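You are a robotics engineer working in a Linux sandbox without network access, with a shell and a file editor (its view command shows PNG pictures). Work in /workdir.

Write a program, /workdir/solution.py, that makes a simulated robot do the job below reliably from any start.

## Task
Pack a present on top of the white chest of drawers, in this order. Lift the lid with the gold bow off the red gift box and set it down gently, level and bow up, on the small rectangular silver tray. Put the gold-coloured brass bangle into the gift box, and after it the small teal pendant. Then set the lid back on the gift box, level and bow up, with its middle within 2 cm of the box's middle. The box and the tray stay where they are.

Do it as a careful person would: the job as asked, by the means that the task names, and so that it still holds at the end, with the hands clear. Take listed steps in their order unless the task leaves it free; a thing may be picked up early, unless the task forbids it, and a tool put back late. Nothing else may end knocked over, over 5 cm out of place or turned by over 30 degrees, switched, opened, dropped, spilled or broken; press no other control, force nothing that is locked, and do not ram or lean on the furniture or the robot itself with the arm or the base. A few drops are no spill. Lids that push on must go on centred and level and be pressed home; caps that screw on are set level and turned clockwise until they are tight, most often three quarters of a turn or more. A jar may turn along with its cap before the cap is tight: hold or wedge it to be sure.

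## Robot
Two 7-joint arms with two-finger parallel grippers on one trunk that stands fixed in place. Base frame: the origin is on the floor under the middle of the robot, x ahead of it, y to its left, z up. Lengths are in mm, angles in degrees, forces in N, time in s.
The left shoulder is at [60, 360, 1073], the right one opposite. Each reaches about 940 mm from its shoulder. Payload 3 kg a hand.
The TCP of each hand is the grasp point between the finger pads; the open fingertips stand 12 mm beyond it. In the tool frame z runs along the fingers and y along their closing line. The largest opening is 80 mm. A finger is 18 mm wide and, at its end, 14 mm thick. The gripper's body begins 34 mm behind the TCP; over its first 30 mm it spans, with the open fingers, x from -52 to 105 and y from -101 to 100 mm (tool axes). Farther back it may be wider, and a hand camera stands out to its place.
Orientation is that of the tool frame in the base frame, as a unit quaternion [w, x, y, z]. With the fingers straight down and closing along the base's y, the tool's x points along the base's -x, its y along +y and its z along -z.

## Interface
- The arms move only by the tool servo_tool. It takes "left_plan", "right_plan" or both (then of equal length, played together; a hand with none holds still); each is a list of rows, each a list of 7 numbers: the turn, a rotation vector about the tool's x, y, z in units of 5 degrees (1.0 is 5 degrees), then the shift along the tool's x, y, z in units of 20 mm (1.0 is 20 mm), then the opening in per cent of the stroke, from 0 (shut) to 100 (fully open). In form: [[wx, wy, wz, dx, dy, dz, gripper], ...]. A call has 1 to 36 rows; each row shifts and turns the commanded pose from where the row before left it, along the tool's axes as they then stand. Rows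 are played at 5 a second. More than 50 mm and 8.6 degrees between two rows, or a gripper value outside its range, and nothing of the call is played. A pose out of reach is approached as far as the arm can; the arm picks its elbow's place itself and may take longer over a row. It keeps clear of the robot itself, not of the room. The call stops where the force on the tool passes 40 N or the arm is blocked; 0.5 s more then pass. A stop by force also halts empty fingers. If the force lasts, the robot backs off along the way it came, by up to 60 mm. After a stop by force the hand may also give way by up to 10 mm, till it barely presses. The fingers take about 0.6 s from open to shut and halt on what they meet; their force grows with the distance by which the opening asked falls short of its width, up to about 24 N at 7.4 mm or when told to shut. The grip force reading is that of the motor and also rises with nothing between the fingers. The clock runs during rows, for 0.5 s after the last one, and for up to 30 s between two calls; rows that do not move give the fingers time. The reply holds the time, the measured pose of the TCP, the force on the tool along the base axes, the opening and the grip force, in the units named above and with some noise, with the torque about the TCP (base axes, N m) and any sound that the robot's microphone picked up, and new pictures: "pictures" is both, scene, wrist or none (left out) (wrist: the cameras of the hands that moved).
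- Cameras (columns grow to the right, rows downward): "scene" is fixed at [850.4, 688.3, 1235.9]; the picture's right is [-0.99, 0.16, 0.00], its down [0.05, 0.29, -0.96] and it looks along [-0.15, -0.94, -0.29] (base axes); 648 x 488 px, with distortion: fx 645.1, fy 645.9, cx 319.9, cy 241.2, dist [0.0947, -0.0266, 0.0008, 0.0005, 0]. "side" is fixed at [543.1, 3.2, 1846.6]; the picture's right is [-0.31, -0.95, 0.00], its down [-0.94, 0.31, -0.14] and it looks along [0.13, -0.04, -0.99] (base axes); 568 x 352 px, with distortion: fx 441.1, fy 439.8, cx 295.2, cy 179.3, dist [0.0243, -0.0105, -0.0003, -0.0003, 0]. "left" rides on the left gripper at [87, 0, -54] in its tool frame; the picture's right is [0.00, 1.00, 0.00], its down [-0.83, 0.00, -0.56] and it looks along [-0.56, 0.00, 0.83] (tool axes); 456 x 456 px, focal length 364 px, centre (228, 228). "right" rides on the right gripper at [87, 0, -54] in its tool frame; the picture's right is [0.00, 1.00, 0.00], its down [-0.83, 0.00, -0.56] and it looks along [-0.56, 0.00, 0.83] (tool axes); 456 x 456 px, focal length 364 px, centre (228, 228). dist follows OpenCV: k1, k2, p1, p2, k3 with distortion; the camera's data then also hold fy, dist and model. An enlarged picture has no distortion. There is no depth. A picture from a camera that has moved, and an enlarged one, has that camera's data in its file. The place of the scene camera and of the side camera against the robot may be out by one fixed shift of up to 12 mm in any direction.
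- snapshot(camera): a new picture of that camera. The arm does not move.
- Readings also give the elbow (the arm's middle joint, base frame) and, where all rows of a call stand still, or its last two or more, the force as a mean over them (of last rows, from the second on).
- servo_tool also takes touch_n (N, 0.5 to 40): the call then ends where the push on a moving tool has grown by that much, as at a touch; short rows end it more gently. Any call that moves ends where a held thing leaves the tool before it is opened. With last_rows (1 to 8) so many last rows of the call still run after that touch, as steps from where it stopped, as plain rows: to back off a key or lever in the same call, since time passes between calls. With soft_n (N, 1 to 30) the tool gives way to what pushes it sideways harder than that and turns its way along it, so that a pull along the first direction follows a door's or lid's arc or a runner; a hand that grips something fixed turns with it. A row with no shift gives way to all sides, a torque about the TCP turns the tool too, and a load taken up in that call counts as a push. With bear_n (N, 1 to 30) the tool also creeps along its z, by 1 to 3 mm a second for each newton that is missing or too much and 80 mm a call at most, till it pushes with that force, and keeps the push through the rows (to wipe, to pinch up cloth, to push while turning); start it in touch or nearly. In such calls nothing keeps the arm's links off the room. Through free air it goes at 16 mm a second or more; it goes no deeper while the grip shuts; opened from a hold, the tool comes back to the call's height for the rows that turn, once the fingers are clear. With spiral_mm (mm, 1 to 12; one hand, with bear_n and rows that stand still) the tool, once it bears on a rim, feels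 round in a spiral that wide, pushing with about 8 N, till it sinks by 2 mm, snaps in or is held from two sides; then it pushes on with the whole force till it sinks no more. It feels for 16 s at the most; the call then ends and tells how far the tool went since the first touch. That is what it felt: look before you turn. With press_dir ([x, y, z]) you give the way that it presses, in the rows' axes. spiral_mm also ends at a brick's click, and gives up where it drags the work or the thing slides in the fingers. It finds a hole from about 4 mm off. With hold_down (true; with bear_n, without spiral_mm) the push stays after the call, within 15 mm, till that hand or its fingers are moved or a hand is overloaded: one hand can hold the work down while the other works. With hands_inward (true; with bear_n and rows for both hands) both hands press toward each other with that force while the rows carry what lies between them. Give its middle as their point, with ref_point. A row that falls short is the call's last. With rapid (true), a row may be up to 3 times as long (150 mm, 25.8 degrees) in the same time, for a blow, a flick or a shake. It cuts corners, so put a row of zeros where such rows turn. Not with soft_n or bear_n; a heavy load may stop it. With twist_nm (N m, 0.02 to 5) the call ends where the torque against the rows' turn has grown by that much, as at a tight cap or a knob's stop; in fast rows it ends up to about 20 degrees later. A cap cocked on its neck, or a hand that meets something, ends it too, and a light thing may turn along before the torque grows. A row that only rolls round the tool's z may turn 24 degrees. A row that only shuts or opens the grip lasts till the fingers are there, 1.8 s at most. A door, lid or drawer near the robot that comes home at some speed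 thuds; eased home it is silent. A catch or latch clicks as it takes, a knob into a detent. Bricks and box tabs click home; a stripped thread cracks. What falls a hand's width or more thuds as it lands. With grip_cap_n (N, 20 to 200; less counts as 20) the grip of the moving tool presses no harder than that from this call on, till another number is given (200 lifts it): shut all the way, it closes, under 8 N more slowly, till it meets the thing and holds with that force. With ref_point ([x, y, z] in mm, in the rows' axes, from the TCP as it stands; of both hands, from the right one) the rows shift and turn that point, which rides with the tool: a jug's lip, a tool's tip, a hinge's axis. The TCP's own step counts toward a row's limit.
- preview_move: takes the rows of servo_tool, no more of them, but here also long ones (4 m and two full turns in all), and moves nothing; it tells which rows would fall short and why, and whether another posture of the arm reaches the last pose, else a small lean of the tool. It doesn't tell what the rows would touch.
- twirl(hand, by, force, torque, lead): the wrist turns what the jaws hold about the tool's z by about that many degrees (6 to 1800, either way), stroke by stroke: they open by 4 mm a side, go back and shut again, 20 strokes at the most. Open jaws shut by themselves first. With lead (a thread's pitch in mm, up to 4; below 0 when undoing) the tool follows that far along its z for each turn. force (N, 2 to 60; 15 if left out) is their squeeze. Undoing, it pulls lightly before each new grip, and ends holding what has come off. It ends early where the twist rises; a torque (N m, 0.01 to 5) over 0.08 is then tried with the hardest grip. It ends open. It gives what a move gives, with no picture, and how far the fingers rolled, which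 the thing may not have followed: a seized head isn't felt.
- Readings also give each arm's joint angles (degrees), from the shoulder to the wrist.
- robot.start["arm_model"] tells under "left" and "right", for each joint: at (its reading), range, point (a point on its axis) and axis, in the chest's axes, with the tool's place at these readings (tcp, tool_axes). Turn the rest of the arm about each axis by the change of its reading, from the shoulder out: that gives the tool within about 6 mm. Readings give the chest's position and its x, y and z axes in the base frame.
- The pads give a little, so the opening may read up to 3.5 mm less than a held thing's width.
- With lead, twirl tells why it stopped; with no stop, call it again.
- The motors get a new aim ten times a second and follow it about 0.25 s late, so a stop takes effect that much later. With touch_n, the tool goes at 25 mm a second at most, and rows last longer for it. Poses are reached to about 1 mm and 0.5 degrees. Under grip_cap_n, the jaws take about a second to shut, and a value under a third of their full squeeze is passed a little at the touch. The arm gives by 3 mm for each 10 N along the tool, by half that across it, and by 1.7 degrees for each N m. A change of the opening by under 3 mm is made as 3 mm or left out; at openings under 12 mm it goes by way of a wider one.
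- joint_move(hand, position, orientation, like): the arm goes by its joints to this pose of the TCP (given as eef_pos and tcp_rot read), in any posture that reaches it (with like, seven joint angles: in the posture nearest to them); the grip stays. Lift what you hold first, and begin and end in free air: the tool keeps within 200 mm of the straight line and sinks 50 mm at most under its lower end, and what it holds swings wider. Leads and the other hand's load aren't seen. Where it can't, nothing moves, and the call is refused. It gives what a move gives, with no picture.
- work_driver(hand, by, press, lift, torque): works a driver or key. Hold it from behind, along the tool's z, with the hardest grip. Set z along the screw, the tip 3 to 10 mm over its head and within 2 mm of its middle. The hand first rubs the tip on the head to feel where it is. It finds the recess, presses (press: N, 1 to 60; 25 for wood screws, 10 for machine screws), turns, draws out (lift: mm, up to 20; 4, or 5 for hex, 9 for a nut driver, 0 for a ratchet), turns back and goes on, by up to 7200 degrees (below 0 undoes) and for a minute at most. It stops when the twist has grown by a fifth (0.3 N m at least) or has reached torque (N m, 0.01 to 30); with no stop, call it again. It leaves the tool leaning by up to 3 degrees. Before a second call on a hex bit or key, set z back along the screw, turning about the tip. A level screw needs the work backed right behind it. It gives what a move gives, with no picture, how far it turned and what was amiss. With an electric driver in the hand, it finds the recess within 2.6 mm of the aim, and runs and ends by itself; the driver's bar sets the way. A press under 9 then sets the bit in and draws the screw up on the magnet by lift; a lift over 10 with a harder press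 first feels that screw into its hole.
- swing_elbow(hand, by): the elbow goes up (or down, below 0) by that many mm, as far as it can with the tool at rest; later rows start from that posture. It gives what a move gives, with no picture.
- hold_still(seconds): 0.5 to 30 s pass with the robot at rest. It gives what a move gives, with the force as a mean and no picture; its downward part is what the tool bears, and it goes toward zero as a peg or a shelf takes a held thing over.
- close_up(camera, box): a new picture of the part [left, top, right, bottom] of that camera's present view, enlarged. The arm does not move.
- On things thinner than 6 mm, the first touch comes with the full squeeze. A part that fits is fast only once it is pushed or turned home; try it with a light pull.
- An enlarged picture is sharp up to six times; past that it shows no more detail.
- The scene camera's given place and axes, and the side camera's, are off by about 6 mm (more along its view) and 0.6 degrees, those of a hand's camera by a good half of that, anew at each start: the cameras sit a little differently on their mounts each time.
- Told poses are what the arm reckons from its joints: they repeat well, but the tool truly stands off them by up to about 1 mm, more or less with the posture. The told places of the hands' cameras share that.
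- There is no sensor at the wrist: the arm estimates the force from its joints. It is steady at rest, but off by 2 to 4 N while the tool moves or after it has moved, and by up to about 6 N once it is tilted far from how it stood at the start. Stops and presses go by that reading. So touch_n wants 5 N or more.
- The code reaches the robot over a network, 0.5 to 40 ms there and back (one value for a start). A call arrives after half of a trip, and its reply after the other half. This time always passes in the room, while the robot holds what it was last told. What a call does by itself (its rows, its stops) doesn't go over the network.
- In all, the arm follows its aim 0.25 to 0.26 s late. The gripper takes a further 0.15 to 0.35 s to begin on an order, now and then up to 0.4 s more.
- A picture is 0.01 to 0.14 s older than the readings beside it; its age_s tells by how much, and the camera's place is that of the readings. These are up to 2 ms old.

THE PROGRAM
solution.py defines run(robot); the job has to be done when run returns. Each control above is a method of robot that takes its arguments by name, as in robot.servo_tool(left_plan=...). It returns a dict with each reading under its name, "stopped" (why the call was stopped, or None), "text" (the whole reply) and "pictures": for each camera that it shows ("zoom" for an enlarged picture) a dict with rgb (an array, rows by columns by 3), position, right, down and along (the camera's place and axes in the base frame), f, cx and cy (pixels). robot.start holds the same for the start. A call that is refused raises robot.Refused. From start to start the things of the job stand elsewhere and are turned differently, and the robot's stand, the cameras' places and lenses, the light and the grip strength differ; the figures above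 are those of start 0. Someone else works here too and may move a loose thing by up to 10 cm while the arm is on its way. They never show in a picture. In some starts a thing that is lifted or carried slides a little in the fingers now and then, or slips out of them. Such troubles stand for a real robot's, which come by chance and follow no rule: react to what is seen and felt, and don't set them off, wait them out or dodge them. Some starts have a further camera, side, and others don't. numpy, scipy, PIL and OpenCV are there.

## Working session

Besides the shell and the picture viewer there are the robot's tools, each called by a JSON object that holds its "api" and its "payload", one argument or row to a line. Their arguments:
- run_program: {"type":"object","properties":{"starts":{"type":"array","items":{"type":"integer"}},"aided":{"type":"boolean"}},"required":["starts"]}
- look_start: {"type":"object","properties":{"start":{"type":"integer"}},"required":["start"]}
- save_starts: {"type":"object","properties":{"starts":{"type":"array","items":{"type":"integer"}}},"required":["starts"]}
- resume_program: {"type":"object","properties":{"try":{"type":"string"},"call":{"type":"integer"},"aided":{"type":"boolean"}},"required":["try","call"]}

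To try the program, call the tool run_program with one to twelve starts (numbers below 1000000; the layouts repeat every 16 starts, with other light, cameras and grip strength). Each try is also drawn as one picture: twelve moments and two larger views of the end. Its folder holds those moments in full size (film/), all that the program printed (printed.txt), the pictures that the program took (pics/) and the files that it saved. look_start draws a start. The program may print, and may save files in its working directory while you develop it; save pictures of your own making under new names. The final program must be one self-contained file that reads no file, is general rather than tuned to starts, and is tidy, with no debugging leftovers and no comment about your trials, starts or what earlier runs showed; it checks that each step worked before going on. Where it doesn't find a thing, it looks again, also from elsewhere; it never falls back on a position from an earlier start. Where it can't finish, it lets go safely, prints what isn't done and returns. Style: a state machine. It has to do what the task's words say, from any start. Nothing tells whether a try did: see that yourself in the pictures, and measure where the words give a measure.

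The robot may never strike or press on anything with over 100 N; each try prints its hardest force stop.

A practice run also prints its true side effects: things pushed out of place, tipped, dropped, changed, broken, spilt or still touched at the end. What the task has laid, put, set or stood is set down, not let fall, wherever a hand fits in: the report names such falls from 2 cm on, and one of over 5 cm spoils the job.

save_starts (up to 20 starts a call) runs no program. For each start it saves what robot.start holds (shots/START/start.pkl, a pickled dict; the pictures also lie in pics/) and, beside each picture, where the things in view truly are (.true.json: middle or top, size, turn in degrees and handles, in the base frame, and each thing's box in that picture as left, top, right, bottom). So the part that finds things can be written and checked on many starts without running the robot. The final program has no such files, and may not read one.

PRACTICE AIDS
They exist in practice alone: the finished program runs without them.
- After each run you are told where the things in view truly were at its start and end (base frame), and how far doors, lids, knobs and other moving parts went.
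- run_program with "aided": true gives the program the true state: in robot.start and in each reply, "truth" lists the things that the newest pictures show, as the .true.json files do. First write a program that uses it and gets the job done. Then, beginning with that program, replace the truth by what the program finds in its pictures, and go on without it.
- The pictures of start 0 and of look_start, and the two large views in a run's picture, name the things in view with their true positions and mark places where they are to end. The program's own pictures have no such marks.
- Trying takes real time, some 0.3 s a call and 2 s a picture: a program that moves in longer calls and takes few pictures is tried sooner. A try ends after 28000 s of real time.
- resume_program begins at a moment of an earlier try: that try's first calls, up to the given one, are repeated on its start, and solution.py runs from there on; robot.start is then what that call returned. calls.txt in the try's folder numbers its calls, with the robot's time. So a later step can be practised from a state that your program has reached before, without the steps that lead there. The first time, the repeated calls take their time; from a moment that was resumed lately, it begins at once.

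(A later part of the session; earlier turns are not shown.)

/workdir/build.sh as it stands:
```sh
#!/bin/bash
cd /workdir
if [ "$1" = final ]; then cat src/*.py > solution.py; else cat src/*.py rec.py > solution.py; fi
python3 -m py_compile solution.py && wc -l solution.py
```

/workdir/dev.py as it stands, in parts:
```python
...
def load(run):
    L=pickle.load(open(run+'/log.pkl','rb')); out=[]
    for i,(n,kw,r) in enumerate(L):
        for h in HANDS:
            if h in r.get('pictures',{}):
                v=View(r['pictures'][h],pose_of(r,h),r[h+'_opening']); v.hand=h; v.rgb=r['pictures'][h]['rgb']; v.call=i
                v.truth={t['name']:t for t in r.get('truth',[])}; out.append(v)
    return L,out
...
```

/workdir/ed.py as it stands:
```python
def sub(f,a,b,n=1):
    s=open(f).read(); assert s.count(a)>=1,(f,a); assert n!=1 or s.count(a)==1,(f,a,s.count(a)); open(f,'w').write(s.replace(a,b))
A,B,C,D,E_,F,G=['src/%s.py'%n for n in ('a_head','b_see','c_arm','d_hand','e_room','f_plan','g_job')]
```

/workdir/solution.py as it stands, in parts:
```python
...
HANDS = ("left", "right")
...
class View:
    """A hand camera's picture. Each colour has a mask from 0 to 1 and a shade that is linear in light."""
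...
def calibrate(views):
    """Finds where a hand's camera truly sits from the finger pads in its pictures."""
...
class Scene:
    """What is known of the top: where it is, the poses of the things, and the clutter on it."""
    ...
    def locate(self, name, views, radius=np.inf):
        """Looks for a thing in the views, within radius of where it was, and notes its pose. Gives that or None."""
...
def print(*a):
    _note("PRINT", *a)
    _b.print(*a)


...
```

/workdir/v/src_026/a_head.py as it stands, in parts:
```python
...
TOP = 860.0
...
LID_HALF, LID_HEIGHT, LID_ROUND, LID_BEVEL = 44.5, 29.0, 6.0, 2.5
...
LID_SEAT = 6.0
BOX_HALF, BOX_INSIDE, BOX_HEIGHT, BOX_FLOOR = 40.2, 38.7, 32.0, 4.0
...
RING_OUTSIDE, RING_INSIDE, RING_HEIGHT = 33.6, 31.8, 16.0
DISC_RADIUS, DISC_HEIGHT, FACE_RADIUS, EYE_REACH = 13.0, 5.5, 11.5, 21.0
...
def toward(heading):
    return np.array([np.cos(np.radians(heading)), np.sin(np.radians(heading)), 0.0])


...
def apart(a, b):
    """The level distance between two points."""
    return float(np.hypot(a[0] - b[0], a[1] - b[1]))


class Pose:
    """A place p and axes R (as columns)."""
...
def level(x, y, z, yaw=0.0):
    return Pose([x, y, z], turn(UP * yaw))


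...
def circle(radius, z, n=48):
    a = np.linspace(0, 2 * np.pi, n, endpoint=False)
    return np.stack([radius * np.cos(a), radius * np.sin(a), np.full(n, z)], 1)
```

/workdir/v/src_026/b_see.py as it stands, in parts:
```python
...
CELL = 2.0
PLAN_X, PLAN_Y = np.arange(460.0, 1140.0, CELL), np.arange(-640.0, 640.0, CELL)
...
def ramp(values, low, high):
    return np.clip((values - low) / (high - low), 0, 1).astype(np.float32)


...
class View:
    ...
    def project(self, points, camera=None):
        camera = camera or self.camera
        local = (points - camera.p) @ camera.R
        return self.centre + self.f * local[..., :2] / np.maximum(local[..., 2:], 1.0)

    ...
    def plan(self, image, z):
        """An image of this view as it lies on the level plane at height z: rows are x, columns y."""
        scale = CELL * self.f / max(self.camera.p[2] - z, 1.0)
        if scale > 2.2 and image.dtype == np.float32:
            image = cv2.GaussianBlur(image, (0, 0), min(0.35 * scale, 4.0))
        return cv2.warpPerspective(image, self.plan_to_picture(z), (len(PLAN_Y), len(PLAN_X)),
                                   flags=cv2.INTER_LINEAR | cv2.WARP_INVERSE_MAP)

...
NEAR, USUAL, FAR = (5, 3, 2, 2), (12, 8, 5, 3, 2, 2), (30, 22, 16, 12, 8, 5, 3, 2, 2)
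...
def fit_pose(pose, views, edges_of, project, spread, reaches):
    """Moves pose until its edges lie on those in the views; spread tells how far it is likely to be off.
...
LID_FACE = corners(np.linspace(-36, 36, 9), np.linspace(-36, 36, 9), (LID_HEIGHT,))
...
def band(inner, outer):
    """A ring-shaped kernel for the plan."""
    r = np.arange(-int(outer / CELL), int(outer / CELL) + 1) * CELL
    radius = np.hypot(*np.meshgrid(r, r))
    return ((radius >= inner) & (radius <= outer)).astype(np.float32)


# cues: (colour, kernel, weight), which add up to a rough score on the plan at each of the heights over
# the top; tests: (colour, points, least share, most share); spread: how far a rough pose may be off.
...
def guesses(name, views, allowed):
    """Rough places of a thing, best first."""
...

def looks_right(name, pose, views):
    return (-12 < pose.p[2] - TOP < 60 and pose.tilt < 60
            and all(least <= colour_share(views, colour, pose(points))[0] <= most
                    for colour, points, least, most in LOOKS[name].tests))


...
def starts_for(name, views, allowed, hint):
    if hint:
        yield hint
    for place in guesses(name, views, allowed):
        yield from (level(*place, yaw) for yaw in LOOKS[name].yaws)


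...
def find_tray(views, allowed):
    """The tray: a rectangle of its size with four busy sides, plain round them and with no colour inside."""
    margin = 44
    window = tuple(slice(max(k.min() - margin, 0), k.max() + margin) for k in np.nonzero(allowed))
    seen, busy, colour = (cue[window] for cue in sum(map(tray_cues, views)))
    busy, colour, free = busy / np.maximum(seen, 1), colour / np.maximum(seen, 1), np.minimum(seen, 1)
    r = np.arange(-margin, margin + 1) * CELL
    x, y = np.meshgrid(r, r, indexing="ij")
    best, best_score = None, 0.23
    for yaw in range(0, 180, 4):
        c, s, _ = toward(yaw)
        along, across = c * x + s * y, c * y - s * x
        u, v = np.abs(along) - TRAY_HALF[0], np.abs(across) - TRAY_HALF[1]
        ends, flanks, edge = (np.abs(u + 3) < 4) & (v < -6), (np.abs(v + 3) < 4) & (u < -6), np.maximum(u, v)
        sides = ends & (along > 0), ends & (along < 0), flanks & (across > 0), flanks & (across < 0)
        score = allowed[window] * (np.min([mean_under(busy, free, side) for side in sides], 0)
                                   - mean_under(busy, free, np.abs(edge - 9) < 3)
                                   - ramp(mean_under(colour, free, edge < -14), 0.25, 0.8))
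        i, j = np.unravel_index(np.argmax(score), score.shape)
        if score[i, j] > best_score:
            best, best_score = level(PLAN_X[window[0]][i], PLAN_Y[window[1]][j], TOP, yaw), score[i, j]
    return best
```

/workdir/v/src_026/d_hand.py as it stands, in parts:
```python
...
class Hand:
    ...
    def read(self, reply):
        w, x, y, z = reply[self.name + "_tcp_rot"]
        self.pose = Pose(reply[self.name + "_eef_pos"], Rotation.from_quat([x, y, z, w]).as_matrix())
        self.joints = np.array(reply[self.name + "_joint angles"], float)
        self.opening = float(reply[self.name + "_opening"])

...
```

View /workdir/v/a.png

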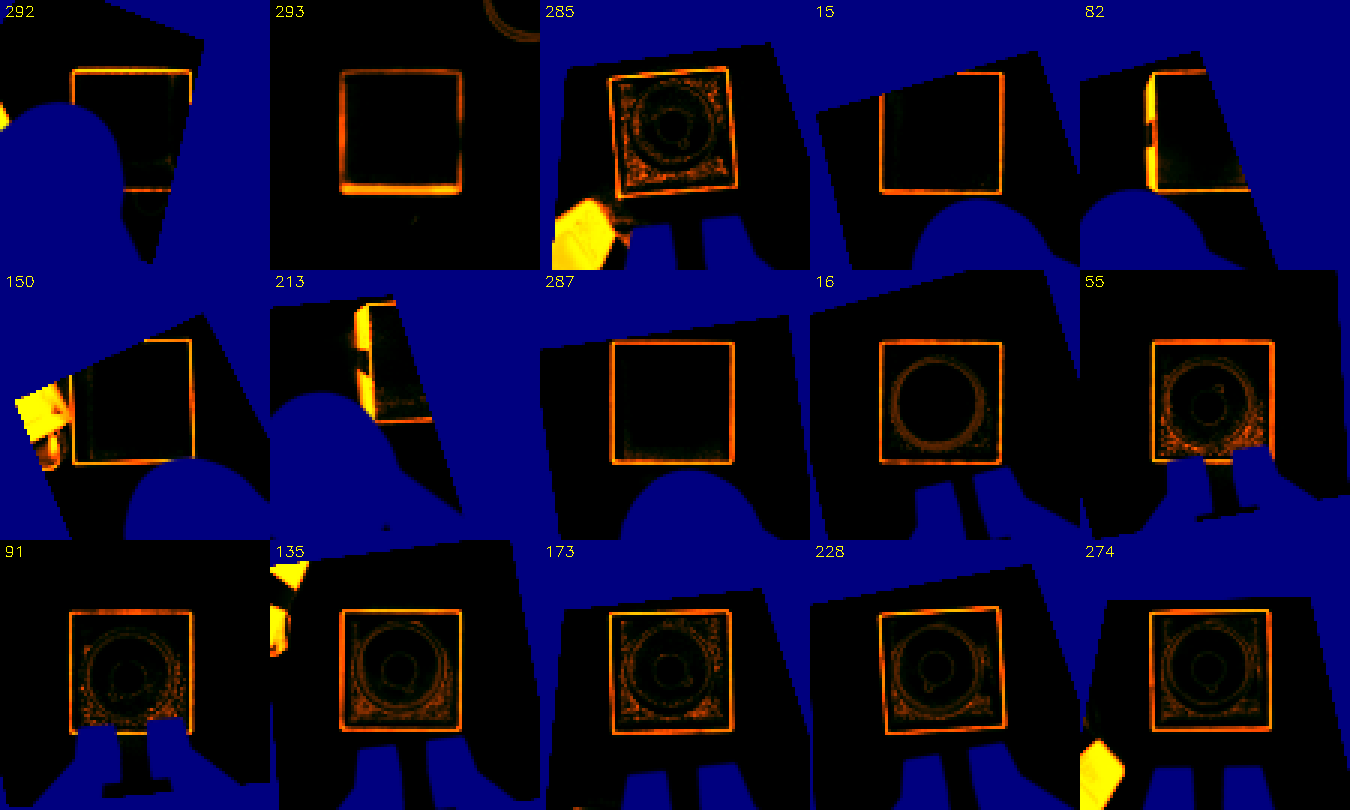

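```bash
cd /workdir && cat > e1.py <<'EOF'
from ed import *
s=open(B).read()
a=s.index('# cues: (colour, kernel, weight)'); b=s.index('def looks_right')
new='''def turned_grid(yaw, margin):
    """For the cells of a kernel that reaches margin cells each way: their places along and across yaw."""
    r = np.arange(-margin, margin + 1) * CELL
    (x, y), (c, s, _) = np.meshgrid(r, r, indexing="ij"), toward(yaw)
    return c * x + s * y, c * y - s * x


def mean_under(image, free, kernel):
    """The mean of image under the kernel where enough of that is in sight."""
    kernel = (kernel / kernel.sum()).astype(np.float32)
    seen = cv2.filter2D(free, -1, kernel, borderType=cv2.BORDER_CONSTANT)
    return cv2.filter2D(image * free, -1, kernel, borderType=cv2.BORDER_CONSTANT) / np.maximum(seen, 0.6)


def peaks(score, least, z):
    """The two highest places of a score on the plan, as (score, place), if they are over least."""
    for _ in range(2):
        i, j = np.unravel_index(np.argmax(score), score.shape)
        if score[i, j] > least:
            yield score[i, j], np.array([PLAN_X[i], PLAN_Y[j], z])
        cv2.circle(score, (int(j), int(i)), 20, 0, -1)


def best_few(found):
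    """Of (score, pose), the few best poses that lie apart."""
    poses = []
    for _, pose in sorted(found, key=lambda item: -item[0]):
        if all(np.linalg.norm(pose.p - other.p) > 12 for other in poses):
            poses.append(pose)
    return poses[:5]


class Blob(namedtuple("Blob", "cues least face heights yaws")):
    """How a thing roughly looks from above. Its cues, (colour, kernel, weight), add up to a score on the plan,
    which is taken at its face for each of the heights at which it may lie over the top."""

    def __call__(self, views, allowed):
        """Rough poses of the thing, best first."""
        found = []
        for view, height in product(views, self.heights):
            z = TOP + height + self.face
            free = view.plan(view.free, z)
            score = allowed * sum(weight * mean_under(view.plan(view.mask[colour], z), free, kernel)
                                  for colour, kernel, weight in self.cues)
            found += [(value, Pose(place)) for value, place in peaks(score, self.least, TOP + height)]
        return [level(*pose.p, yaw) for pose in best_few(found) for yaw in self.yaws]


def box_guesses(views, allowed):
    """Rough poses of the open box, best first: squares of its size with a red rim and no red inside."""
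    z, found = TOP + BOX_HEIGHT - 1, []
    seen = sum(view.plan(view.free, z) for view in views)
    rim, red = (sum(view.plan(view.mask[colour] * view.free, z) for view in views) / np.maximum(seen, 1)
                for colour in ("rim", "red"))
    line, free = cv2.dilate(ramp(rim, 0.05, 0.3), np.ones((3, 3))), np.minimum(seen, 1)
    for yaw in range(0, 90, 5):
        edge = np.abs(turned_grid(yaw, 30)).max(0) - BOX_HALF
        score = allowed * (mean_under(line, free, np.abs(edge + 1) < 2) - 3 * mean_under(red, free, edge < -6)
                           - 0.5 * mean_under(line, free, np.abs(edge + 9) < 2))
        found += [(value, level(*place, yaw)) for value, place in peaks(score, 0.25, TOP)]
    return best_few(found)


# guesses gives rough poses; spread tells how far those may be off; tests: (colour, points, least and most share).
Looks = namedtuple("Looks", "edges guesses spread tests")
LOOSE, LEVEL, LYING = (10, 10, 10, 8, 8, 15), (10, 10, 6, 0.02, 0.02, 15), (10, 10, 0.4, 0.02, 0.02, 15)
LOOKS = {
    "lid": Looks(lid_edges,
                 Blob([("red", band(20, 44), 1.0), ("gold", band(0, 12), 0.4)],
                      0.6, LID_HEIGHT, (LID_SEAT, 28.0), (0, 22, 45, 67)),
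                 LOOSE, [("wrap", LID_FACE, 0.5, 1)]),
    "box": Looks(box_edges, box_guesses, LYING, [("red", circle(25, BOX_HEIGHT), 0, 0.3)]),
    "bangle": Looks(bangle_edges,
                    Blob([("gold", band(29, 36), 1.5), ("gold", band(0, 22), -1.0), ("gold", band(42, 48), -1.0)],
                         0.25, RING_HEIGHT / 2, (0.0, 14.0, 30.0), (0,)),
                    LOOSE, []),
    "pendant": Looks(pendant_edges,
                     Blob([("teal", band(0, 10), 1.0), ("teal", band(16, 22), -2.0)],
                          0.4, DISC_HEIGHT, (0.0, 30.0), (0,)),
                     LEVEL, [("teal", circle(7, DISC_HEIGHT), 0.4, 1)]),
    "pendant's back": Looks(pendant_back_edges,
                            Blob([("gold", band(0, 11), 1.0), ("gold", band(17, 23), -2.0)],
                                 0.5, DISC_HEIGHT, (0.0,), (0,)),
                            LYING, [("gold", circle(7, DISC_HEIGHT), 0.5, 1),
                                    ("gold", circle(19, DISC_HEIGHT), 0, 0.25)]),
}


def fit_thing(edges, pose, views, spread, reaches=USUAL):
    return fit_pose(pose, views, edges, lambda view, at, points: view.project(at(points)), spread, reaches)


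def colour_share(views, colour, points):
    """How much of a colour there is at the points in sight, and how many they are."""
    values = np.concatenate([view.values(view.mask[colour], points) for view in views])
    return float(values.sum()) / max(len(values), 1), len(values)


'''
open(B,'w').write(s[:a]+new+s[b:])
sub(B,'''    for place in guesses(name, views, allowed):
        yield from (level(*place, yaw) for yaw in LOOKS[name].yaws)
''','''    yield from LOOKS[name].guesses(views, allowed)
''')
sub(B,'''    r = np.arange(-margin, margin + 1) * CELL
    x, y = np.meshgrid(r, r, indexing="ij")
    best, best_score = None, 0.23
    for yaw in range(0, 180, 4):
        c, s, _ = toward(yaw)
        along, across = c * x + s * y, c * y - s * x
''','''    best, best_score = None, 0.23
    for yaw in range(0, 180, 4):
        along, across = turned_grid(yaw, margin)
''')
EOF
python3 e1.py && OMP_NUM_THREADS=1 python3 tb.py > /tmp/tb_new.txt 2>&1; cat /tmp/tb_new.txt
```

```text
50 runs/021_start101 58 carry 1 None none None
99 runs/021_start98 61 carry 1 None none None
148 runs/023_start115 58 carry 1 None new (array([747. , -45.4, 860. ]), -268)
205 runs/024_start125 59 carry 1 None new (array([ 762.6, -107.4,  860. ]), -267)
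206 runs/024_start125 83 survey 1 None new (array([ 761.7, -108.4,  860. ]), -266)
207 runs/024_start125 99 carry 1 None new (array([ 762.6, -107.4,  860. ]), -267)
208 runs/024_start125 122 survey 1 None new (array([ 762.2, -108.3,  860. ]), -266)
209 runs/024_start125 138 carry 1 None new (array([ 762.7, -107.1,  860. ]), 3)
210 runs/024_start125 161 survey 1 None new (array([ 762. , -108.4,  860. ]), 3)
211 runs/024_start125 177 carry 1 None new (array([ 762.7, -107.1,  860. ]), 3)
212 runs/024_start125 200 survey 1 None new (array([ 761.8, -108.5,  860. ]), -267)
213 runs/024_start125 216 carry 1 None new (array([ 762.7, -107.2,  860. ]), -267)
214 runs/024_start125 239 survey 1 None new (array([ 761.8, -108.5,  860. ]), -267)
215 runs/024_start125 278 survey 1 None new (array([ 760.5, -100.9,  860. ]), -267)
216 runs/024_start125 293 carry 1 None new (array([761.9, -99.6, 860. ]), -267)
217 runs/024_start125 316 survey 1 None new (array([ 760.5, -100.9,  860. ]), 2)
218 runs/024_start125 340 carry 1 None new (array([761.8, -99.8, 860. ]), 3)
219 runs/024_start125 363 survey 1 None new (array([ 760.9, -100.5,  860. ]), -268)
236 runs/024_start129 70 survey 1 None new (array([911.9, -74.8, 860. ]), 0)
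248 runs/024_start131 59 carry 1 None none None
277 runs/025_start125 82 survey 1 None new (array([754.9, -85.5, 860. ]), -4)
278 runs/025_start125 98 survey 1 None new (array([755. , -85.7, 860. ]), -4)
279 runs/025_start125 114 survey 1 None new (array([755.2, -85.4, 860. ]), 86)
280 runs/025_start125 130 survey 1 None new (array([754.5, -85.6, 860. ]), 86)
281 runs/025_start125 146 survey 1 None new (array([755.1, -85.7, 860. ]), -4)
292 runs/026_start131 58 carry 1 None new (array([735.8, -88.8, 860. ]), 90)
293 runs/026_start131 81 survey 1 None new (array([734.5, -87.3, 860. ]), 0)
294 runs/026_start131 97 carry 1 None new (array([736. , -88.6, 860. ]), 0)
295 runs/026_start131 120 survey 1 None new (array([735. , -87.5, 860. ]), 0)
296 runs/026_start131 136 carry 1 None new (array([735.7, -88.3, 860. ]), 0)
297 runs/026_start131 159 survey 1 None new (array([735.5, -87.3, 860. ]), 0)
298 runs/026_start131 175 carry 1 None new (array([735.9, -88.8, 860. ]), 0)
299 runs/026_start131 197 survey 1 None new (array([735.3, -87.5, 860. ]), 0)
('carry', False, False, 'new') 12
('carry', False, False, 'none') 3
('carry', False, True, 'ok') 91
('carry', True, True, 'ok') 64
('check', False, True, 'ok') 89
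('survey', False, False, 'new') 18
('survey', False, True, 'ok') 17
('survey', True, True, 'ok') 6
448.92336344718933
```

```bash
cd /workdir && cat > tall.py <<'EOF'
# each logged sighting of lid/bangle/pendant again, with a hint that is 80 mm off
import pickle,re,glob,os,sys,collections,numpy as np
src=''.join(open(f).read() for f in sorted(glob.glob('src/*.py'))); ns={}; exec(src,ns); globals().update(ns)
def tool(r,h):
    w,x,y,z=r[h+'_tcp_rot']; return Pose(r[h+'_eef_pos'],Rotation.from_quat([x,y,z,w]).as_matrix())
C=collections.Counter(); rng=np.random.default_rng(1)
for run in sorted(sum((glob.glob(p) for p in sys.argv[1:]),[])):
    if not os.path.exists(run+'/log.pkl'): continue
    L=pickle.load(open(run+'/log.pkl','rb'))
    if L[0][2]['time_s']>5: continue
    T=open(run+'/trace.txt').read().split('\n'); pics=[]; known={}; items=[]
    for l in T:
        m=re.match(r'\s+#(\d+) (\w) .*PIC',l)
        if m: pics.append((int(m[1]),'left' if m[2]=='l' else 'right'))
        if l.startswith('STATE'): state=l.split()[1]; step=int(l.split()[2])
        m=re.match(r'\s+locate (\w+) -> \[(.*?)\] yaw (\S+)',l)
        if m:
            p=(*map(float,m[2].split(',')),float(m[3]))
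            if m[1] in('lid','bangle','pendant') and len(pics)>6 and pics[-1][0]<200: items.append((m[1],state,step,pics[-6:] if state=='survey' else pics[-1:],p,dict(known)))
            known[m[1]]=p
            if m[1]=='lid' and len(pics)<=8: known['box']=(*p[:2],860,p[3])
    mounts={}
    for h in HANDS:
        own=[k for k,hh in pics[:6] if hh==h]
        mounts[h]=calibrate([View(L[k][2]['pictures'][h],tool(L[k][2],h),L[k][2][h+'_opening']) for k in [0]+own])
    V=lambda ks:[View(L[k][2]['pictures'][h],tool(L[k][2],h),L[k][2][h+'_opening'],mounts[h]) for k,h in ks]
    s=Scene(V(pics[:6]))
    for name,state,step,ks,p,known in items:
        s.poses={n:level(*q) for n,q in known.items()}
        s.poses[name]=level(*(np.array(p[:3])+80*toward(rng.uniform(0,360))),rng.uniform(0,90))
        q=s.locate(name,V(ks),140)
        res='none' if q is None else 'ok' if np.linalg.norm(q.p-p[:3])<3 else 'WRONG'
        C[name,state,res]+=1
        if res!='ok': print(run,ks[-1][0],name,state,step,p,res,q and (q.p.round(1),round(q.tilt),s.face_down),flush=True)
for k in sorted(C): print(k,C[k])
EOF
./build.sh; (OMP_NUM_THREADS=1 python3 tall.py 'runs/023_*' 'runs/024_*' > /tmp/tall.txt 2>&1 &) ; sleep 1; wc -l solution.py
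```

```text
1749 solution.py
1749 solution.py
```

{"api": "run_program", "payload": {
  "starts": [133,134,135,136,137,138,139,140]
}}

```text
start 133: the program ran to its end; ended at 201 s after 121 calls; force stops 0; side effects: none; picture: runs/027_start133/film.png
truly, at the start (base frame, mm): box lid middle [849.0, 10.0, 892.0], turned 180.0 degrees; silver tray top [704.0, 122.0, 864.0], turned 171.0 degrees; brass bangle middle [653.0, -27.0, 868.0], turned -62.0 degrees; gift box middle [849.0, 10.0, 876.0], turned 180.0 degrees; teal resin pendant middle [733.0, -119.0, 863.0], turned -165.0 degrees; rubber stamp middle [720.0, -215.0, 899.0], turned -90.0 degrees; ink pad middle [770.0, -335.0, 868.0], turned -90.0 degrees; kitchen scale tare button middle [684.0, 275.0, 879.0], slid to -0.0 (shut 0.0, open 2.0); kitchen scale middle [770.0, 330.0, 869.0], turned -90.0 degrees; silver display tray middle [704.0, 122.0, 864.0], turned 171.0 degrees
truly, at the end (base frame, mm): box lid middle [849.0, 11.0, 892.0], turned -180.0 degrees; silver tray top [704.0, 122.0, 864.0], turned 171.0 degrees; brass bangle middle [850.0, 10.0, 872.0], turned -74.0 degrees; gift box middle [849.0, 11.0, 876.0], turned -180.0 degrees; teal resin pendant middle [851.0, 7.0, 867.0], turned -144.0 degrees; kitchen scale tare button middle [684.0, 275.0, 879.0], slid to -0.0 (shut 0.0, open 2.0); ink pad middle [770.0, -335.0, 868.0], turned -90.0 degrees; kitchen scale middle [770.0, 330.0, 869.0], turned -90.0 degrees; rubber stamp middle [720.0, -215.0, 899.0], turned -90.0 degrees
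truly, parts that move: kitchen scale tare button slides from 0 (shut) to 2 (open) mm: -0 at the start, -0 to -0 on the way, -0 at the end; middle left small parts cabinet drawer slides from 0 (shut) to 125 (open) mm: 0 at the start, 0 to 0 on the way, 0 at the end; bottom left small parts cabinet drawer slides from 0 (shut) to 125 (open) mm: 0 at the start, 0 to 0 on the way, 0 at the end; middle second small parts cabinet drawer slides from 0 (shut) to 125 (open) mm: 0 at the start, 0 to 0 on the way, 0 at the end; bottom second small parts cabinet drawer slides from 0 (shut) to 125 (open) mm: 0 at the start, 0 to 0 on the way, 0 at the end; middle third small parts cabinet drawer slides from 0 (shut) to 125 (open) mm: 0 at the start, 0 to 0 on the way, 0 at the end; bottom third small parts cabinet drawer slides from 0 (shut) to 125 (open) mm: 0 at the start, 0 to 0 on the way, 0 at the end; middle right small parts cabinet drawer slides from 0 (shut) to 125 (open) mm: 0 at the start, 0 to 0 on the way, 0 at the end
The present is packed.

start 134: the program ran to its end; ended at 253 s after 150 calls; force stops 0; side effects: none; picture: runs/027_start134/film.png
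truly, at the start (base frame, mm): box lid middle [807.0, -25.0, 892.0], turned 180.0 degrees; silver tray top [889.0, 117.0, 864.0], turned 101.0 degrees; brass bangle middle [937.0, -270.0, 868.0], turned -102.0 degrees; gift box middle [807.0, -25.0, 876.0], turned 180.0 degrees; teal resin pendant middle [630.0, 21.0, 863.0], turned 42.0 degrees; kitchen scale tare button middle [584.0, 275.0, 879.0], slid to -0.0 (shut 0.0, open 2.0); rubber stamp middle [679.0, -250.0, 899.0], turned -90.0 degrees; kitchen scale middle [670.0, 330.0, 869.0], turned -90.0 degrees; ink pad middle [729.0, -370.0, 868.0], turned -90.0 degrees; bottom right small parts cabinet drawer middle [915.0, -145.0, 1160.0], slid to 0.0 (shut 0.0, open 125.0); pencil middle [883.0, -374.0, 949.0], turned -29.0 degrees; middle right small parts cabinet drawer middle [915.0, -145.0, 1257.0], slid to 0.0 (shut 0.0, open 125.0); pen middle [886.0, -405.0, 935.0], turned 29.0 degrees; bottom left small parts cabinet drawer middle [915.0, 146.0, 1160.0], slid to 0.0 (shut 0.0, open 125.0); top right small parts cabinet drawer middle [915.0, -145.0, 1354.0], slid to 0.0 (shut 0.0, open 125.0); pen middle [909.0, -418.0, 935.0], turned 91.0 degrees
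truly, at the end (base frame, mm): box lid middle [807.0, -23.0, 892.0], turned -178.0 degrees; silver tray top [889.0, 117.0, 864.0], turned 101.0 degrees; brass bangle middle [806.0, -21.0, 872.0], turned -110.0 degrees; gift box middle [807.0, -24.0, 876.0], turned -178.0 degrees; teal resin pendant middle [801.0, -20.0, 867.0], turned 67.0 degrees; kitchen scale middle [670.0, 330.0, 869.0], turned -90.0 degrees; kitchen scale tare button middle [584.0, 275.0, 879.0], slid to -0.0 (shut 0.0, open 2.0); ink pad middle [729.0, -370.0, 868.0], turned -90.0 degrees; rubber stamp middle [679.0, -250.0, 899.0], turned -90.0 degrees; pencil middle [883.0, -374.0, 949.0], turned -29.0 degrees; pen middle [886.0, -405.0, 935.0], turned 29.0 degrees; pen middle [909.0, -418.0, 935.0], turned 91.0 degrees; marker pen middle [913.0, -373.0, 931.0], turned 17.0 degrees; pencil middle [938.0, -405.0, 949.0], turned 150.0 degrees; pen pot middle [911.0, -390.0, 909.0], turned -90.0 degrees; pen middle [935.0, -376.0, 935.0], turned -152.0 degrees
truly, parts that move: kitchen scale tare button slides from 0 (shut) to 2 (open) mm: -0 at the start, -0 to -0 on the way, -0 at the end; bottom right small parts cabinet drawer slides from 0 (shut) to 125 (open) mm: 0 at the start, 0 to 0 on the way, 0 at the end; middle right small parts cabinet drawer slides from 0 (shut) to 125 (open) mm: 0 at the start, 0 to 0 on the way, 0 at the end; bottom left small parts cabinet drawer slides from 0 (shut) to 125 (open) mm: 0 at the start, 0 to 0 on the way, 0 at the end; top right small parts cabinet drawer slides from 0 (shut) to 125 (open) mm: 0 at the start, 0 to 0 on the way, 0 at the end; middle left small parts cabinet drawer slides from 0 (shut) to 125 (open) mm: 0 at the start, 0 to 0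 on the way, 0 at the end; top left small parts cabinet drawer slides from 0 (shut) to 125 (open) mm: 0 at the start, 0 to 0 on the way, 0 at the end; middle second small parts cabinet drawer slides from 0 (shut) to 125 (open) mm: 0 at the start, 0 to 0 on the way, 0 at the end
The present is packed.

start 135: the program ran to its end; ended at 205 s after 123 calls; force stops 0; side effects: none; picture: runs/027_start135/film.png
truly, at the start (base frame, mm): box lid middle [853.0, -125.0, 892.0], turned -180.0 degrees; silver tray top [675.0, -78.0, 864.0], turned -5.0 degrees; brass bangle middle [856.0, -277.0, 868.0], turned 55.0 degrees; gift box middle [853.0, -125.0, 876.0], turned -180.0 degrees; teal resin pendant middle [633.0, -179.0, 863.0], turned -166.0 degrees; kitchen scale tare button middle [634.0, 175.0, 879.0], slid to -0.0 (shut 0.0, open 2.0); kitchen scale middle [720.0, 230.0, 869.0], turned -90.0 degrees; rubber stamp middle [724.0, -350.0, 899.0], turned -90.0 degrees; silver display tray middle [675.0, -78.0, 864.0], turned -5.0 degrees; ink pad middle [774.0, -470.0, 868.0], turned -90.0 degrees
truly, at the end (base frame, mm): box lid middle [854.0, -127.0, 892.0], turned 180.0 degrees; silver tray top [675.0, -78.0, 864.0], turned -5.0 degrees; brass bangle middle [850.0, -128.0, 872.0], turned 100.0 degrees; gift box middle [853.0, -126.0, 876.0], turned 180.0 degrees; teal resin pendant middle [853.0, -128.0, 867.0], turned -101.0 degrees; rubber stamp middle [724.0, -350.0, 899.0], turned -90.0 degrees; ink pad middle [774.0, -470.0, 868.0], turned -90.0 degrees; kitchen scale middle [720.0, 230.0, 869.0], turned -90.0 degrees; kitchen scale tare button middle [634.0, 175.0, 879.0], slid to -0.0 (shut 0.0, open 2.0);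 pencil middle [933.0, -474.0, 949.0], turned -29.0 degrees; pen middle [936.0, -505.0, 935.0], turned 29.0 degrees
truly, parts that move: kitchen scale tare button slides from 0 (shut) to 2 (open) mm: -0 at the start, -0 to -0 on the way, -0 at the end; bottom right small parts cabinet drawer slides from 0 (shut) to 125 (open) mm: 0 at the start, 0 to 0 on the way, 0 at the end; middle right small parts cabinet drawer slides from 0 (shut) to 125 (open) mm: 0 at the start, 0 to 0 on the way, 0 at the end; bottom third small parts cabinet drawer slides from 0 (shut) to 125 (open) mm: 0 at the start, 0 to 0 on the way, 0 at the end; middle third small parts cabinet drawer slides from 0 (shut) to 125 (open) mm: 0 at the start, 0 to 0 on the way, 0 at the end; top right small parts cabinet drawer slides from 0 (shut) to 125 (open) mm: 0 at the start, 0 to 0 on the way, 0 at the end; top third small parts cabinet drawer slides from 0 (shut) to 125 (open) mm: 0 at the start, 0 to 0 on the way, 0 at the end; middle left small parts cabinet drawer slides from 0 (shut) to 125 (open) mm: 0 at the start, 0 to 0 on the way, 0 at the end
The present is packed.

start 136: the program ran to its end; ended at 221 s after 131 calls; force stops 0; side effects: none; picture: runs/027_start136/film.png
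truly, at the start (base frame, mm): box lid middle [906.0, -75.0, 892.0], turned 180.0 degrees; silver tray top [773.0, 36.0, 864.0], turned 113.0 degrees; brass bangle middle [699.0, -156.0, 868.0], turned -147.0 degrees; gift box middle [906.0, -75.0, 876.0], turned 180.0 degrees; teal resin pendant middle [595.0, -45.0, 863.0], turned 125.0 degrees; kitchen scale tare button middle [634.0, 225.0, 879.0], slid to -0.0 (shut 0.0, open 2.0); rubber stamp middle [777.0, -300.0, 899.0], turned -90.0 degrees; kitchen scale middle [720.0, 280.0, 869.0], turned -90.0 degrees; middle left small parts cabinet drawer middle [965.0, 95.0, 1257.0], slid to 0.0 (shut 0.0, open 125.0); bottom left small parts cabinet drawer middle [965.0, 95.0, 1160.0], slid to 0.0 (shut 0.0, open 125.0); middle second small parts cabinet drawer middle [965.0, -2.0, 1257.0], slid to 0.0 (shut 0.0, open 125.0); bottom second small parts cabinet drawer middle [965.0, -2.0, 1160.0], slid to 0.0 (shut 0.0, open 125.0); silver display tray middle [773.0, 36.0, 864.0], turned 113.0 degrees; ink pad middle [827.0, -420.0, 868.0], turned -90.0 degrees; bottom right small parts cabinet drawer middle [965.0, -196.0, 1160.0], slid to 0.0 (shut 0.0, open 125.0)
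truly, at the end (base frame, mm): box lid middle [905.0, -75.0, 892.0], turned 179.0 degrees; silver tray top [773.0, 36.0, 864.0], turned 113.0 degrees; brass bangle middle [906.0, -74.0, 872.0], turned -115.0 degrees; gift box middle [906.0, -75.0, 876.0], turned 179.0 degrees; teal resin pendant middle [902.0, -76.0, 867.0], turned 132.0 degrees; kitchen scale tare button middle [634.0, 225.0, 879.0], slid to -0.0 (shut 0.0, open 2.0); kitchen scale middle [720.0, 280.0, 869.0], turned -90.0 degrees; rubber stamp middle [777.0, -300.0, 899.0], turned -90.0 degrees; ink pad middle [827.0, -420.0, 868.0], turned -90.0 degrees; pencil middle [933.0, -424.0, 949.0], turned -29.0 degrees; pen middle [936.0, -455.0, 935.0], turned 29.0 degrees
truly, parts that move: kitchen scale tare button slides from 0 (shut) to 2 (open) mm: -0 at the start, -0 to -0 on the way, -0 at the end; middle left small parts cabinet drawer slides from 0 (shut) to 125 (open) mm: 0 at the start, 0 to 0 on the way, 0 at the end; bottom left small parts cabinet drawer slides from 0 (shut) to 125 (open) mm: 0 at the start, 0 to 0 on the way, 0 at the end; middle second small parts cabinet drawer slides from 0 (shut) to 125 (open) mm: 0 at the start, 0 to 0 on the way, 0 at the end; bottom second small parts cabinet drawer slides from 0 (shut) to 125 (open) mm: 0 at the start, 0 to 0 on the way, 0 at the end; bottom right small parts cabinet drawer slides from 0 (shut) to 125 (open) mm: 0 at the start, 0 to 0 on the way, 0 at the end; middle right small parts cabinet drawer slides from 0 (shut) to 125 (open) mm: 0 at the start, 0 to 0 on the way, 0 at the end; bottom third small parts cabinet drawer slides from 0 (shut) to 125 (open) mm: 0 at the start, 0 to 0 on the way, 0 at the end
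The present is packed.

start 137: the program ran to its end; ended at 203 s after 119 calls; force stops 0; side effects: none; picture: runs/027_start137/film.png
truly, at the start (base frame, mm): box lid middle [749.0, 31.0, 892.0], turned 180.0 degrees; silver tray top [664.0, 163.0, 864.0], turned 8.0 degrees; brass bangle middle [931.0, -103.0, 868.0], turned -39.0 degrees; gift box middle [749.0, 31.0, 876.0], turned 180.0 degrees; teal resin pendant middle [616.0, 40.0, 863.0], turned 103.0 degrees; kitchen scale tare button middle [584.0, 275.0, 879.0], slid to -0.0 (shut 0.0, open 2.0); rubber stamp middle [620.0, -194.0, 899.0], turned -90.0 degrees; silver display tray middle [664.0, 163.0, 864.0], turned 8.0 degrees; kitchen scale middle [670.0, 330.0, 869.0], turned -90.0 degrees; ink pad middle [670.0, -314.0, 868.0], turned -90.0 degrees; bottom right small parts cabinet drawer middle [915.0, -145.0, 1160.0], slid to 0.0 (shut 0.0, open 125.0); middle right small parts cabinet drawer middle [915.0, -145.0, 1257.0], slid to 0.0 (shut 0.0, open 125.0); bottom third small parts cabinet drawer middle [915.0, -48.0, 1160.0], slid to 0.0 (shut 0.0, open 125.0); middle third small parts cabinet drawer middle [915.0, -48.0, 1257.0], slid to 0.0 (shut 0.0, open 125.0); silver hook clasp middle [877.0, 153.0, 1230.0], turned -100.0 degrees; bottom second small parts cabinet drawer middle [915.0, 49.0, 1160.0], slid to 0.0 (shut 0.0, open 125.0)
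truly, at the end (base frame, mm): box lid middle [748.0, 32.0, 892.0], turned -177.0 degrees; silver tray top [664.0, 163.0, 864.0], turned 8.0 degrees; brass bangle middle [751.0, 31.0, 872.0], turned -53.0 degrees; gift box middle [749.0, 32.0, 876.0], turned -177.0 degrees; teal resin pendant middle [745.0, 32.0, 867.0], turned 78.0 degrees; kitchen scale middle [670.0, 330.0, 869.0], turned -90.0 degrees; kitchen scale tare button middle [584.0, 275.0, 879.0], slid to -0.0 (shut 0.0, open 2.0); ink pad middle [670.0, -314.0, 868.0], turned -90.0 degrees; rubber stamp middle [620.0, -194.0, 899.0], turned -90.0 degrees; pencil middle [883.0, -374.0, 949.0], turned -29.0 degrees; pen middle [886.0, -405.0, 935.0], turned 29.0 degrees; pen middle [909.0, -418.0, 935.0], turned 91.0 degrees; silver display tray middle [664.0, 163.0, 864.0], turned 8.0 degrees; marker pen middle [913.0, -373.0, 931.0], turned 17.0 degrees; pencil middle [938.0, -405.0, 949.0], turned 150.0 degrees; pen pot middle [911.0, -390.0, 909.0], turned -90.0 degrees
truly, parts that move: kitchen scale tare button slides from 0 (shut) to 2 (open) mm: -0 at the start, -0 to -0 on the way, -0 at the end; bottom right small parts cabinet drawer slides from 0 (shut) to 125 (open) mm: 0 at the start, 0 to 0 on the way, 0 at the end; middle right small parts cabinet drawer slides from 0 (shut) to 125 (open) mm: 0 at the start, 0 to 0 on the way, 0 at the end; bottom third small parts cabinet drawer slides from 0 (shut) to 125 (open) mm: 0 at the start, 0 to 0 on the way, 0 at the end; middle third small parts cabinet drawer slides from 0 (shut) to 125 (open) mm: 0 at the start, 0 to 0 on the way, 0 at the end; bottom second small parts cabinet drawer slides from 0 (shut) to 125 (open) mm: 0 at the start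, 0 to 0 on the way, 0 at the end; bottom left small parts cabinet drawer slides from 0 (shut) to 125 (open) mm: 0 at the start, 0 to 0 on the way, 0 at the end; middle left small parts cabinet drawer slides from 0 (shut) to 125 (open) mm: 0 at the start, 0 to 0 on the way, 0 at the end
The present is packed.

start 138: the program ran to its end; ended at 262 s after 161 calls; force stops 0; side effects: none; picture: runs/027_start138/film.png
truly, at the start (base frame, mm): box lid middle [868.0, -75.0, 892.0], turned 180.0 degrees; silver tray top [798.0, 132.0, 864.0], turned 179.0 degrees; brass bangle middle [634.0, -285.0, 868.0], turned 151.0 degrees; gift box middle [868.0, -75.0, 876.0], turned 180.0 degrees; teal resin pendant middle [694.0, 39.0, 863.0], turned 146.0 degrees; kitchen scale tare button middle [634.0, 225.0, 879.0], slid to -0.0 (shut 0.0, open 2.0); rubber stamp middle [739.0, -300.0, 899.0], turned -90.0 degrees; kitchen scale middle [720.0, 280.0, 869.0], turned -90.0 degrees; bottom right small parts cabinet drawer middle [965.0, -196.0, 1160.0], slid to 0.0 (shut 0.0, open 125.0); middle right small parts cabinet drawer middle [965.0, -196.0, 1257.0], slid to 0.0 (shut 0.0, open 125.0); silver display tray middle [798.0, 132.0, 864.0], turned 179.0 degrees; ink pad middle [789.0, -420.0, 868.0], turned -90.0 degrees; bottom third small parts cabinet drawer middle [965.0, -99.0, 1160.0], slid to 0.0 (shut 0.0, open 125.0); middle third small parts cabinet drawer middle [965.0, -99.0, 1257.0], slid to 0.0 (shut 0.0, open 125.0); top right small parts cabinet drawer middle [965.0, -196.0, 1354.0], slid to 0.0 (shut 0.0, open 125.0); top third small parts cabinet drawer middle [965.0, -99.0, 1354.0], slid to 0.0 (shut 0.0, open 125.0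)
truly, at the end (base frame, mm): box lid middle [870.0, -76.0, 892.0], turned -180.0 degrees; silver tray top [798.0, 132.0, 864.0], turned 179.0 degrees; brass bangle middle [871.0, -75.0, 872.0], turned 167.0 degrees; gift box middle [870.0, -77.0, 876.0], turned -180.0 degrees; teal resin pendant middle [866.0, -77.0, 867.0], turned 116.0 degrees; rubber stamp middle [739.0, -300.0, 899.0], turned -90.0 degrees; ink pad middle [789.0, -420.0, 868.0], turned -90.0 degrees; kitchen scale tare button middle [634.0, 225.0, 879.0], slid to -0.0 (shut 0.0, open 2.0); kitchen scale middle [720.0, 280.0, 869.0], turned -90.0 degrees; pencil middle [933.0, -424.0, 949.0], turned -29.0 degrees; pen middle [936.0, -455.0, 935.0], turned 29.0 degrees
truly, parts that move: kitchen scale tare button slides from 0 (shut) to 2 (open) mm: -0 at the start, -0 to -0 on the way, -0 at the end; bottom right small parts cabinet drawer slides from 0 (shut) to 125 (open) mm: 0 at the start, 0 to 0 on the way, 0 at the end; middle right small parts cabinet drawer slides from 0 (shut) to 125 (open) mm: 0 at the start, 0 to 0 on the way, 0 at the end; bottom third small parts cabinet drawer slides from 0 (shut) to 125 (open) mm: 0 at the start, 0 to 0 on the way, 0 at the end; middle third small parts cabinet drawer slides from 0 (shut) to 125 (open) mm: 0 at the start, 0 to 0 on the way, 0 at the end; top right small parts cabinet drawer slides from 0 (shut) to 125 (open) mm: 0 at the start, 0 to 0 on the way, 0 at the end; top third small parts cabinet drawer slides from 0 (shut) to 125 (open) mm: 0 at the start, 0 to 0 on the way, 0 at the end; middle left small parts cabinet drawer slides from 0 (shut) to 125 (open) mm: 0 at the start, 0 to 0 on the way, 0 at the end
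Setback: stopped in row 6 (right hand): the held thing left the tool; the commanded pose is now the measured one
Lost the lid
Setback: stopped in row 5 (right hand): the held thing left the tool; the commanded pose is now the measured one
Lost the lid
The present is packed.

start 139: the program ran to its end; ended at 1125 s after 633 calls; force stops 0; side effects: gift box was pushed out of place; picture: runs/027_start139/film.png
truly, at the start (base frame, mm): box lid middle [799.0, -23.0, 892.0], turned -180.0 degrees; silver tray top [873.0, 98.0, 864.0], turned -171.0 degrees; brass bangle middle [890.0, -223.0, 868.0], turned 72.0 degrees; gift box middle [799.0, -23.0, 876.0], turned -180.0 degrees; teal resin pendant middle [662.0, 37.0, 863.0], turned 101.0 degrees; rubber stamp middle [670.0, -248.0, 899.0], turned -90.0 degrees; kitchen scale tare button middle [634.0, 225.0, 879.0], slid to -0.0 (shut 0.0, open 2.0); ink pad middle [720.0, -368.0, 868.0], turned -90.0 degrees; kitchen scale middle [720.0, 280.0, 869.0], turned -90.0 degrees; bottom left small parts cabinet drawer middle [965.0, 96.0, 1160.0], slid to 0.0 (shut 0.0, open 125.0); middle left small parts cabinet drawer middle [965.0, 96.0, 1257.0], slid to 0.0 (shut 0.0, open 125.0); bottom second small parts cabinet drawer middle [965.0, -1.0, 1160.0], slid to 0.0 (shut 0.0, open 125.0); middle second small parts cabinet drawer middle [965.0, -1.0, 1257.0], slid to 0.0 (shut 0.0, open 125.0); silver display tray middle [873.0, 98.0, 864.0], turned -171.0 degrees; top left small parts cabinet drawer middle [965.0, 96.0, 1354.0], slid to 0.0 (shut 0.0, open 125.0); black key ring middle [966.0, -1.0, 1328.0], turned 180.0 degrees
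truly, at the end (base frame, mm): box lid middle [871.0, 97.0, 895.0], turned 153.0 degrees; silver tray top [873.0, 98.0, 864.0], turned -171.0 degrees; brass bangle middle [782.0, 131.0, 878.0], turned 122.0 degrees; gift box middle [783.0, 132.0, 882.0], turned 153.0 degrees; teal resin pendant middle [674.0, 86.0, 863.0], turned 125.0 degrees; ink pad middle [720.0, -368.0, 868.0], turned -90.0 degrees; rubber stamp middle [670.0, -248.0, 899.0], turned -90.0 degrees; kitchen scale tare button middle [634.0, 225.0, 879.0], slid to -0.0 (shut 0.0, open 2.0); kitchen scale middle [720.0, 280.0, 869.0], turned -90.0 degrees; pencil middle [933.0, -424.0, 949.0], turned -29.0 degrees; pen middle [936.0, -455.0, 935.0], turned 29.0 degrees
truly, parts that move: kitchen scale tare button slides from 0 (shut) to 2 (open) mm: -0 at the start, -0 to -0 on the way, -0 at the end; bottom left small parts cabinet drawer slides from 0 (shut) to 125 (open) mm: 0 at the start, 0 to 0 on the way, 0 at the end; middle left small parts cabinet drawer slides from 0 (shut) to 125 (open) mm: 0 at the start, 0 to 0 on the way, 0 at the end; bottom second small parts cabinet drawer slides from 0 (shut) to 125 (open) mm: 0 at the start, 0 to 0 on the way, 0 at the end; middle second small parts cabinet drawer slides from 0 (shut) to 125 (open) mm: 0 at the start, 0 to 0 on the way, 0 at the end; top left small parts cabinet drawer slides from 0 (shut) to 125 (open) mm: 0 at the start, 0 to 0 on the way, 0 at the end; bottom right small parts cabinet drawer slides from 0 (shut) to 125 (open) mm: 0 at the start, 0 to 0 on the way, 0 at the end; middle right small parts cabinet drawer slides from 0 (shut) to 125 (open) mm: 0 at the start, 0 to 0 on the way, 0 at the end
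Setback: stopped in row 1 (left hand): the held thing left the tool; the commanded pose is now the measured one
Lost the lid
Setback: stopped in row 6 (left hand): the held thing left the tool; the commanded pose is now the measured one
Lost the pendant
Not done: the pendant into the box; the lid onto the box

start 140: the program ran to its end; ended at 279 s after 169 calls; force stops 0; side effects: none; picture: runs/027_start140/film.png
truly, at the start (base frame, mm): box lid middle [820.0, -25.0, 892.0], turned 180.0 degrees; silver tray top [730.0, 165.0, 864.0], turned 177.0 degrees; brass bangle middle [588.0, -105.0, 868.0], turned -130.0 degrees; gift box middle [820.0, -25.0, 876.0], turned 180.0 degrees; teal resin pendant middle [940.0, -170.0, 863.0], turned 34.0 degrees; rubber stamp middle [691.0, -250.0, 899.0], turned -90.0 degrees; kitchen scale tare button middle [584.0, 275.0, 879.0], slid to -0.0 (shut 0.0, open 2.0); silver hook clasp middle [877.0, 152.0, 1230.0], turned -100.0 degrees; bottom right small parts cabinet drawer middle [915.0, -146.0, 1160.0], slid to 0.0 (shut 0.0, open 125.0); kitchen scale middle [670.0, 330.0, 869.0], turned -90.0 degrees; silver display tray middle [730.0, 165.0, 864.0], turned 177.0 degrees; middle right small parts cabinet drawer middle [915.0, -146.0, 1257.0], slid to 0.0 (shut 0.0, open 125.0); bottom left small parts cabinet drawer middle [915.0, 145.0, 1160.0], slid to 0.0 (shut 0.0, open 125.0); middle left small parts cabinet drawer middle [915.0, 145.0, 1257.0], slid to 0.0 (shut 0.0, open 125.0); ink pad middle [741.0, -370.0, 868.0], turned -90.0 degrees; bottom second small parts cabinet drawer middle [915.0, 48.0, 1160.0], slid to 0.0 (shut 0.0, open 125.0)
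truly, at the end (base frame, mm): box lid middle [820.0, -26.0, 892.0], turned -180.0 degrees; silver tray top [730.0, 165.0, 864.0], turned 177.0 degrees; brass bangle middle [819.0, -25.0, 872.0], turned -160.0 degrees; gift box middle [820.0, -27.0, 876.0], turned -180.0 degrees; teal resin pendant middle [817.0, -22.0, 867.0], turned 50.0 degrees; kitchen scale middle [670.0, 330.0, 869.0], turned -90.0 degrees; kitchen scale tare button middle [584.0, 275.0, 879.0], slid to -0.0 (shut 0.0, open 2.0); ink pad middle [741.0, -370.0, 868.0], turned -90.0 degrees; rubber stamp middle [691.0, -250.0, 899.0], turned -90.0 degrees; pen pot middle [910.0, -390.0, 909.0], turned -90.0 degrees; silver display tray middle [730.0, 165.0, 864.0], turned 177.0 degrees; silver hook clasp middle [877.0, 152.0, 1230.0], turned -100.0 degrees
truly, parts that move: kitchen scale tare button slides from 0 (shut) to 2 (open) mm: -0 at the start, -0 to -0 on the way, -0 at the end; bottom right small parts cabinet drawer slides from 0 (shut) to 125 (open) mm: 0 at the start, 0 to 0 on the way, 0 at the end; middle right small parts cabinet drawer slides from 0 (shut) to 125 (open) mm: 0 at the start, 0 to 0 on the way, 0 at the end; bottom left small parts cabinet drawer slides from 0 (shut) to 125 (open) mm: 0 at the start, 0 to 0 on the way, 0 at the end; middle left small parts cabinet drawer slides from 0 (shut) to 125 (open) mm: 0 at the start, 0 to 0 on the way, 0 at the end; bottom second small parts cabinet drawer slides from 0 (shut) to 125 (open) mm: 0 at the start, 0 to 0 on the way, 0 at the end; top left small parts cabinet drawer slides from 0 (shut) to 125 (open) mm: 0 at the start, 0 to 0 on the way, 0 at the end; middle second small parts cabinet drawer slides from 0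 (shut) to 125 (open) mm: 0 at the start, 0 to 0 on the way, 0 at the end
The present is packed.
```

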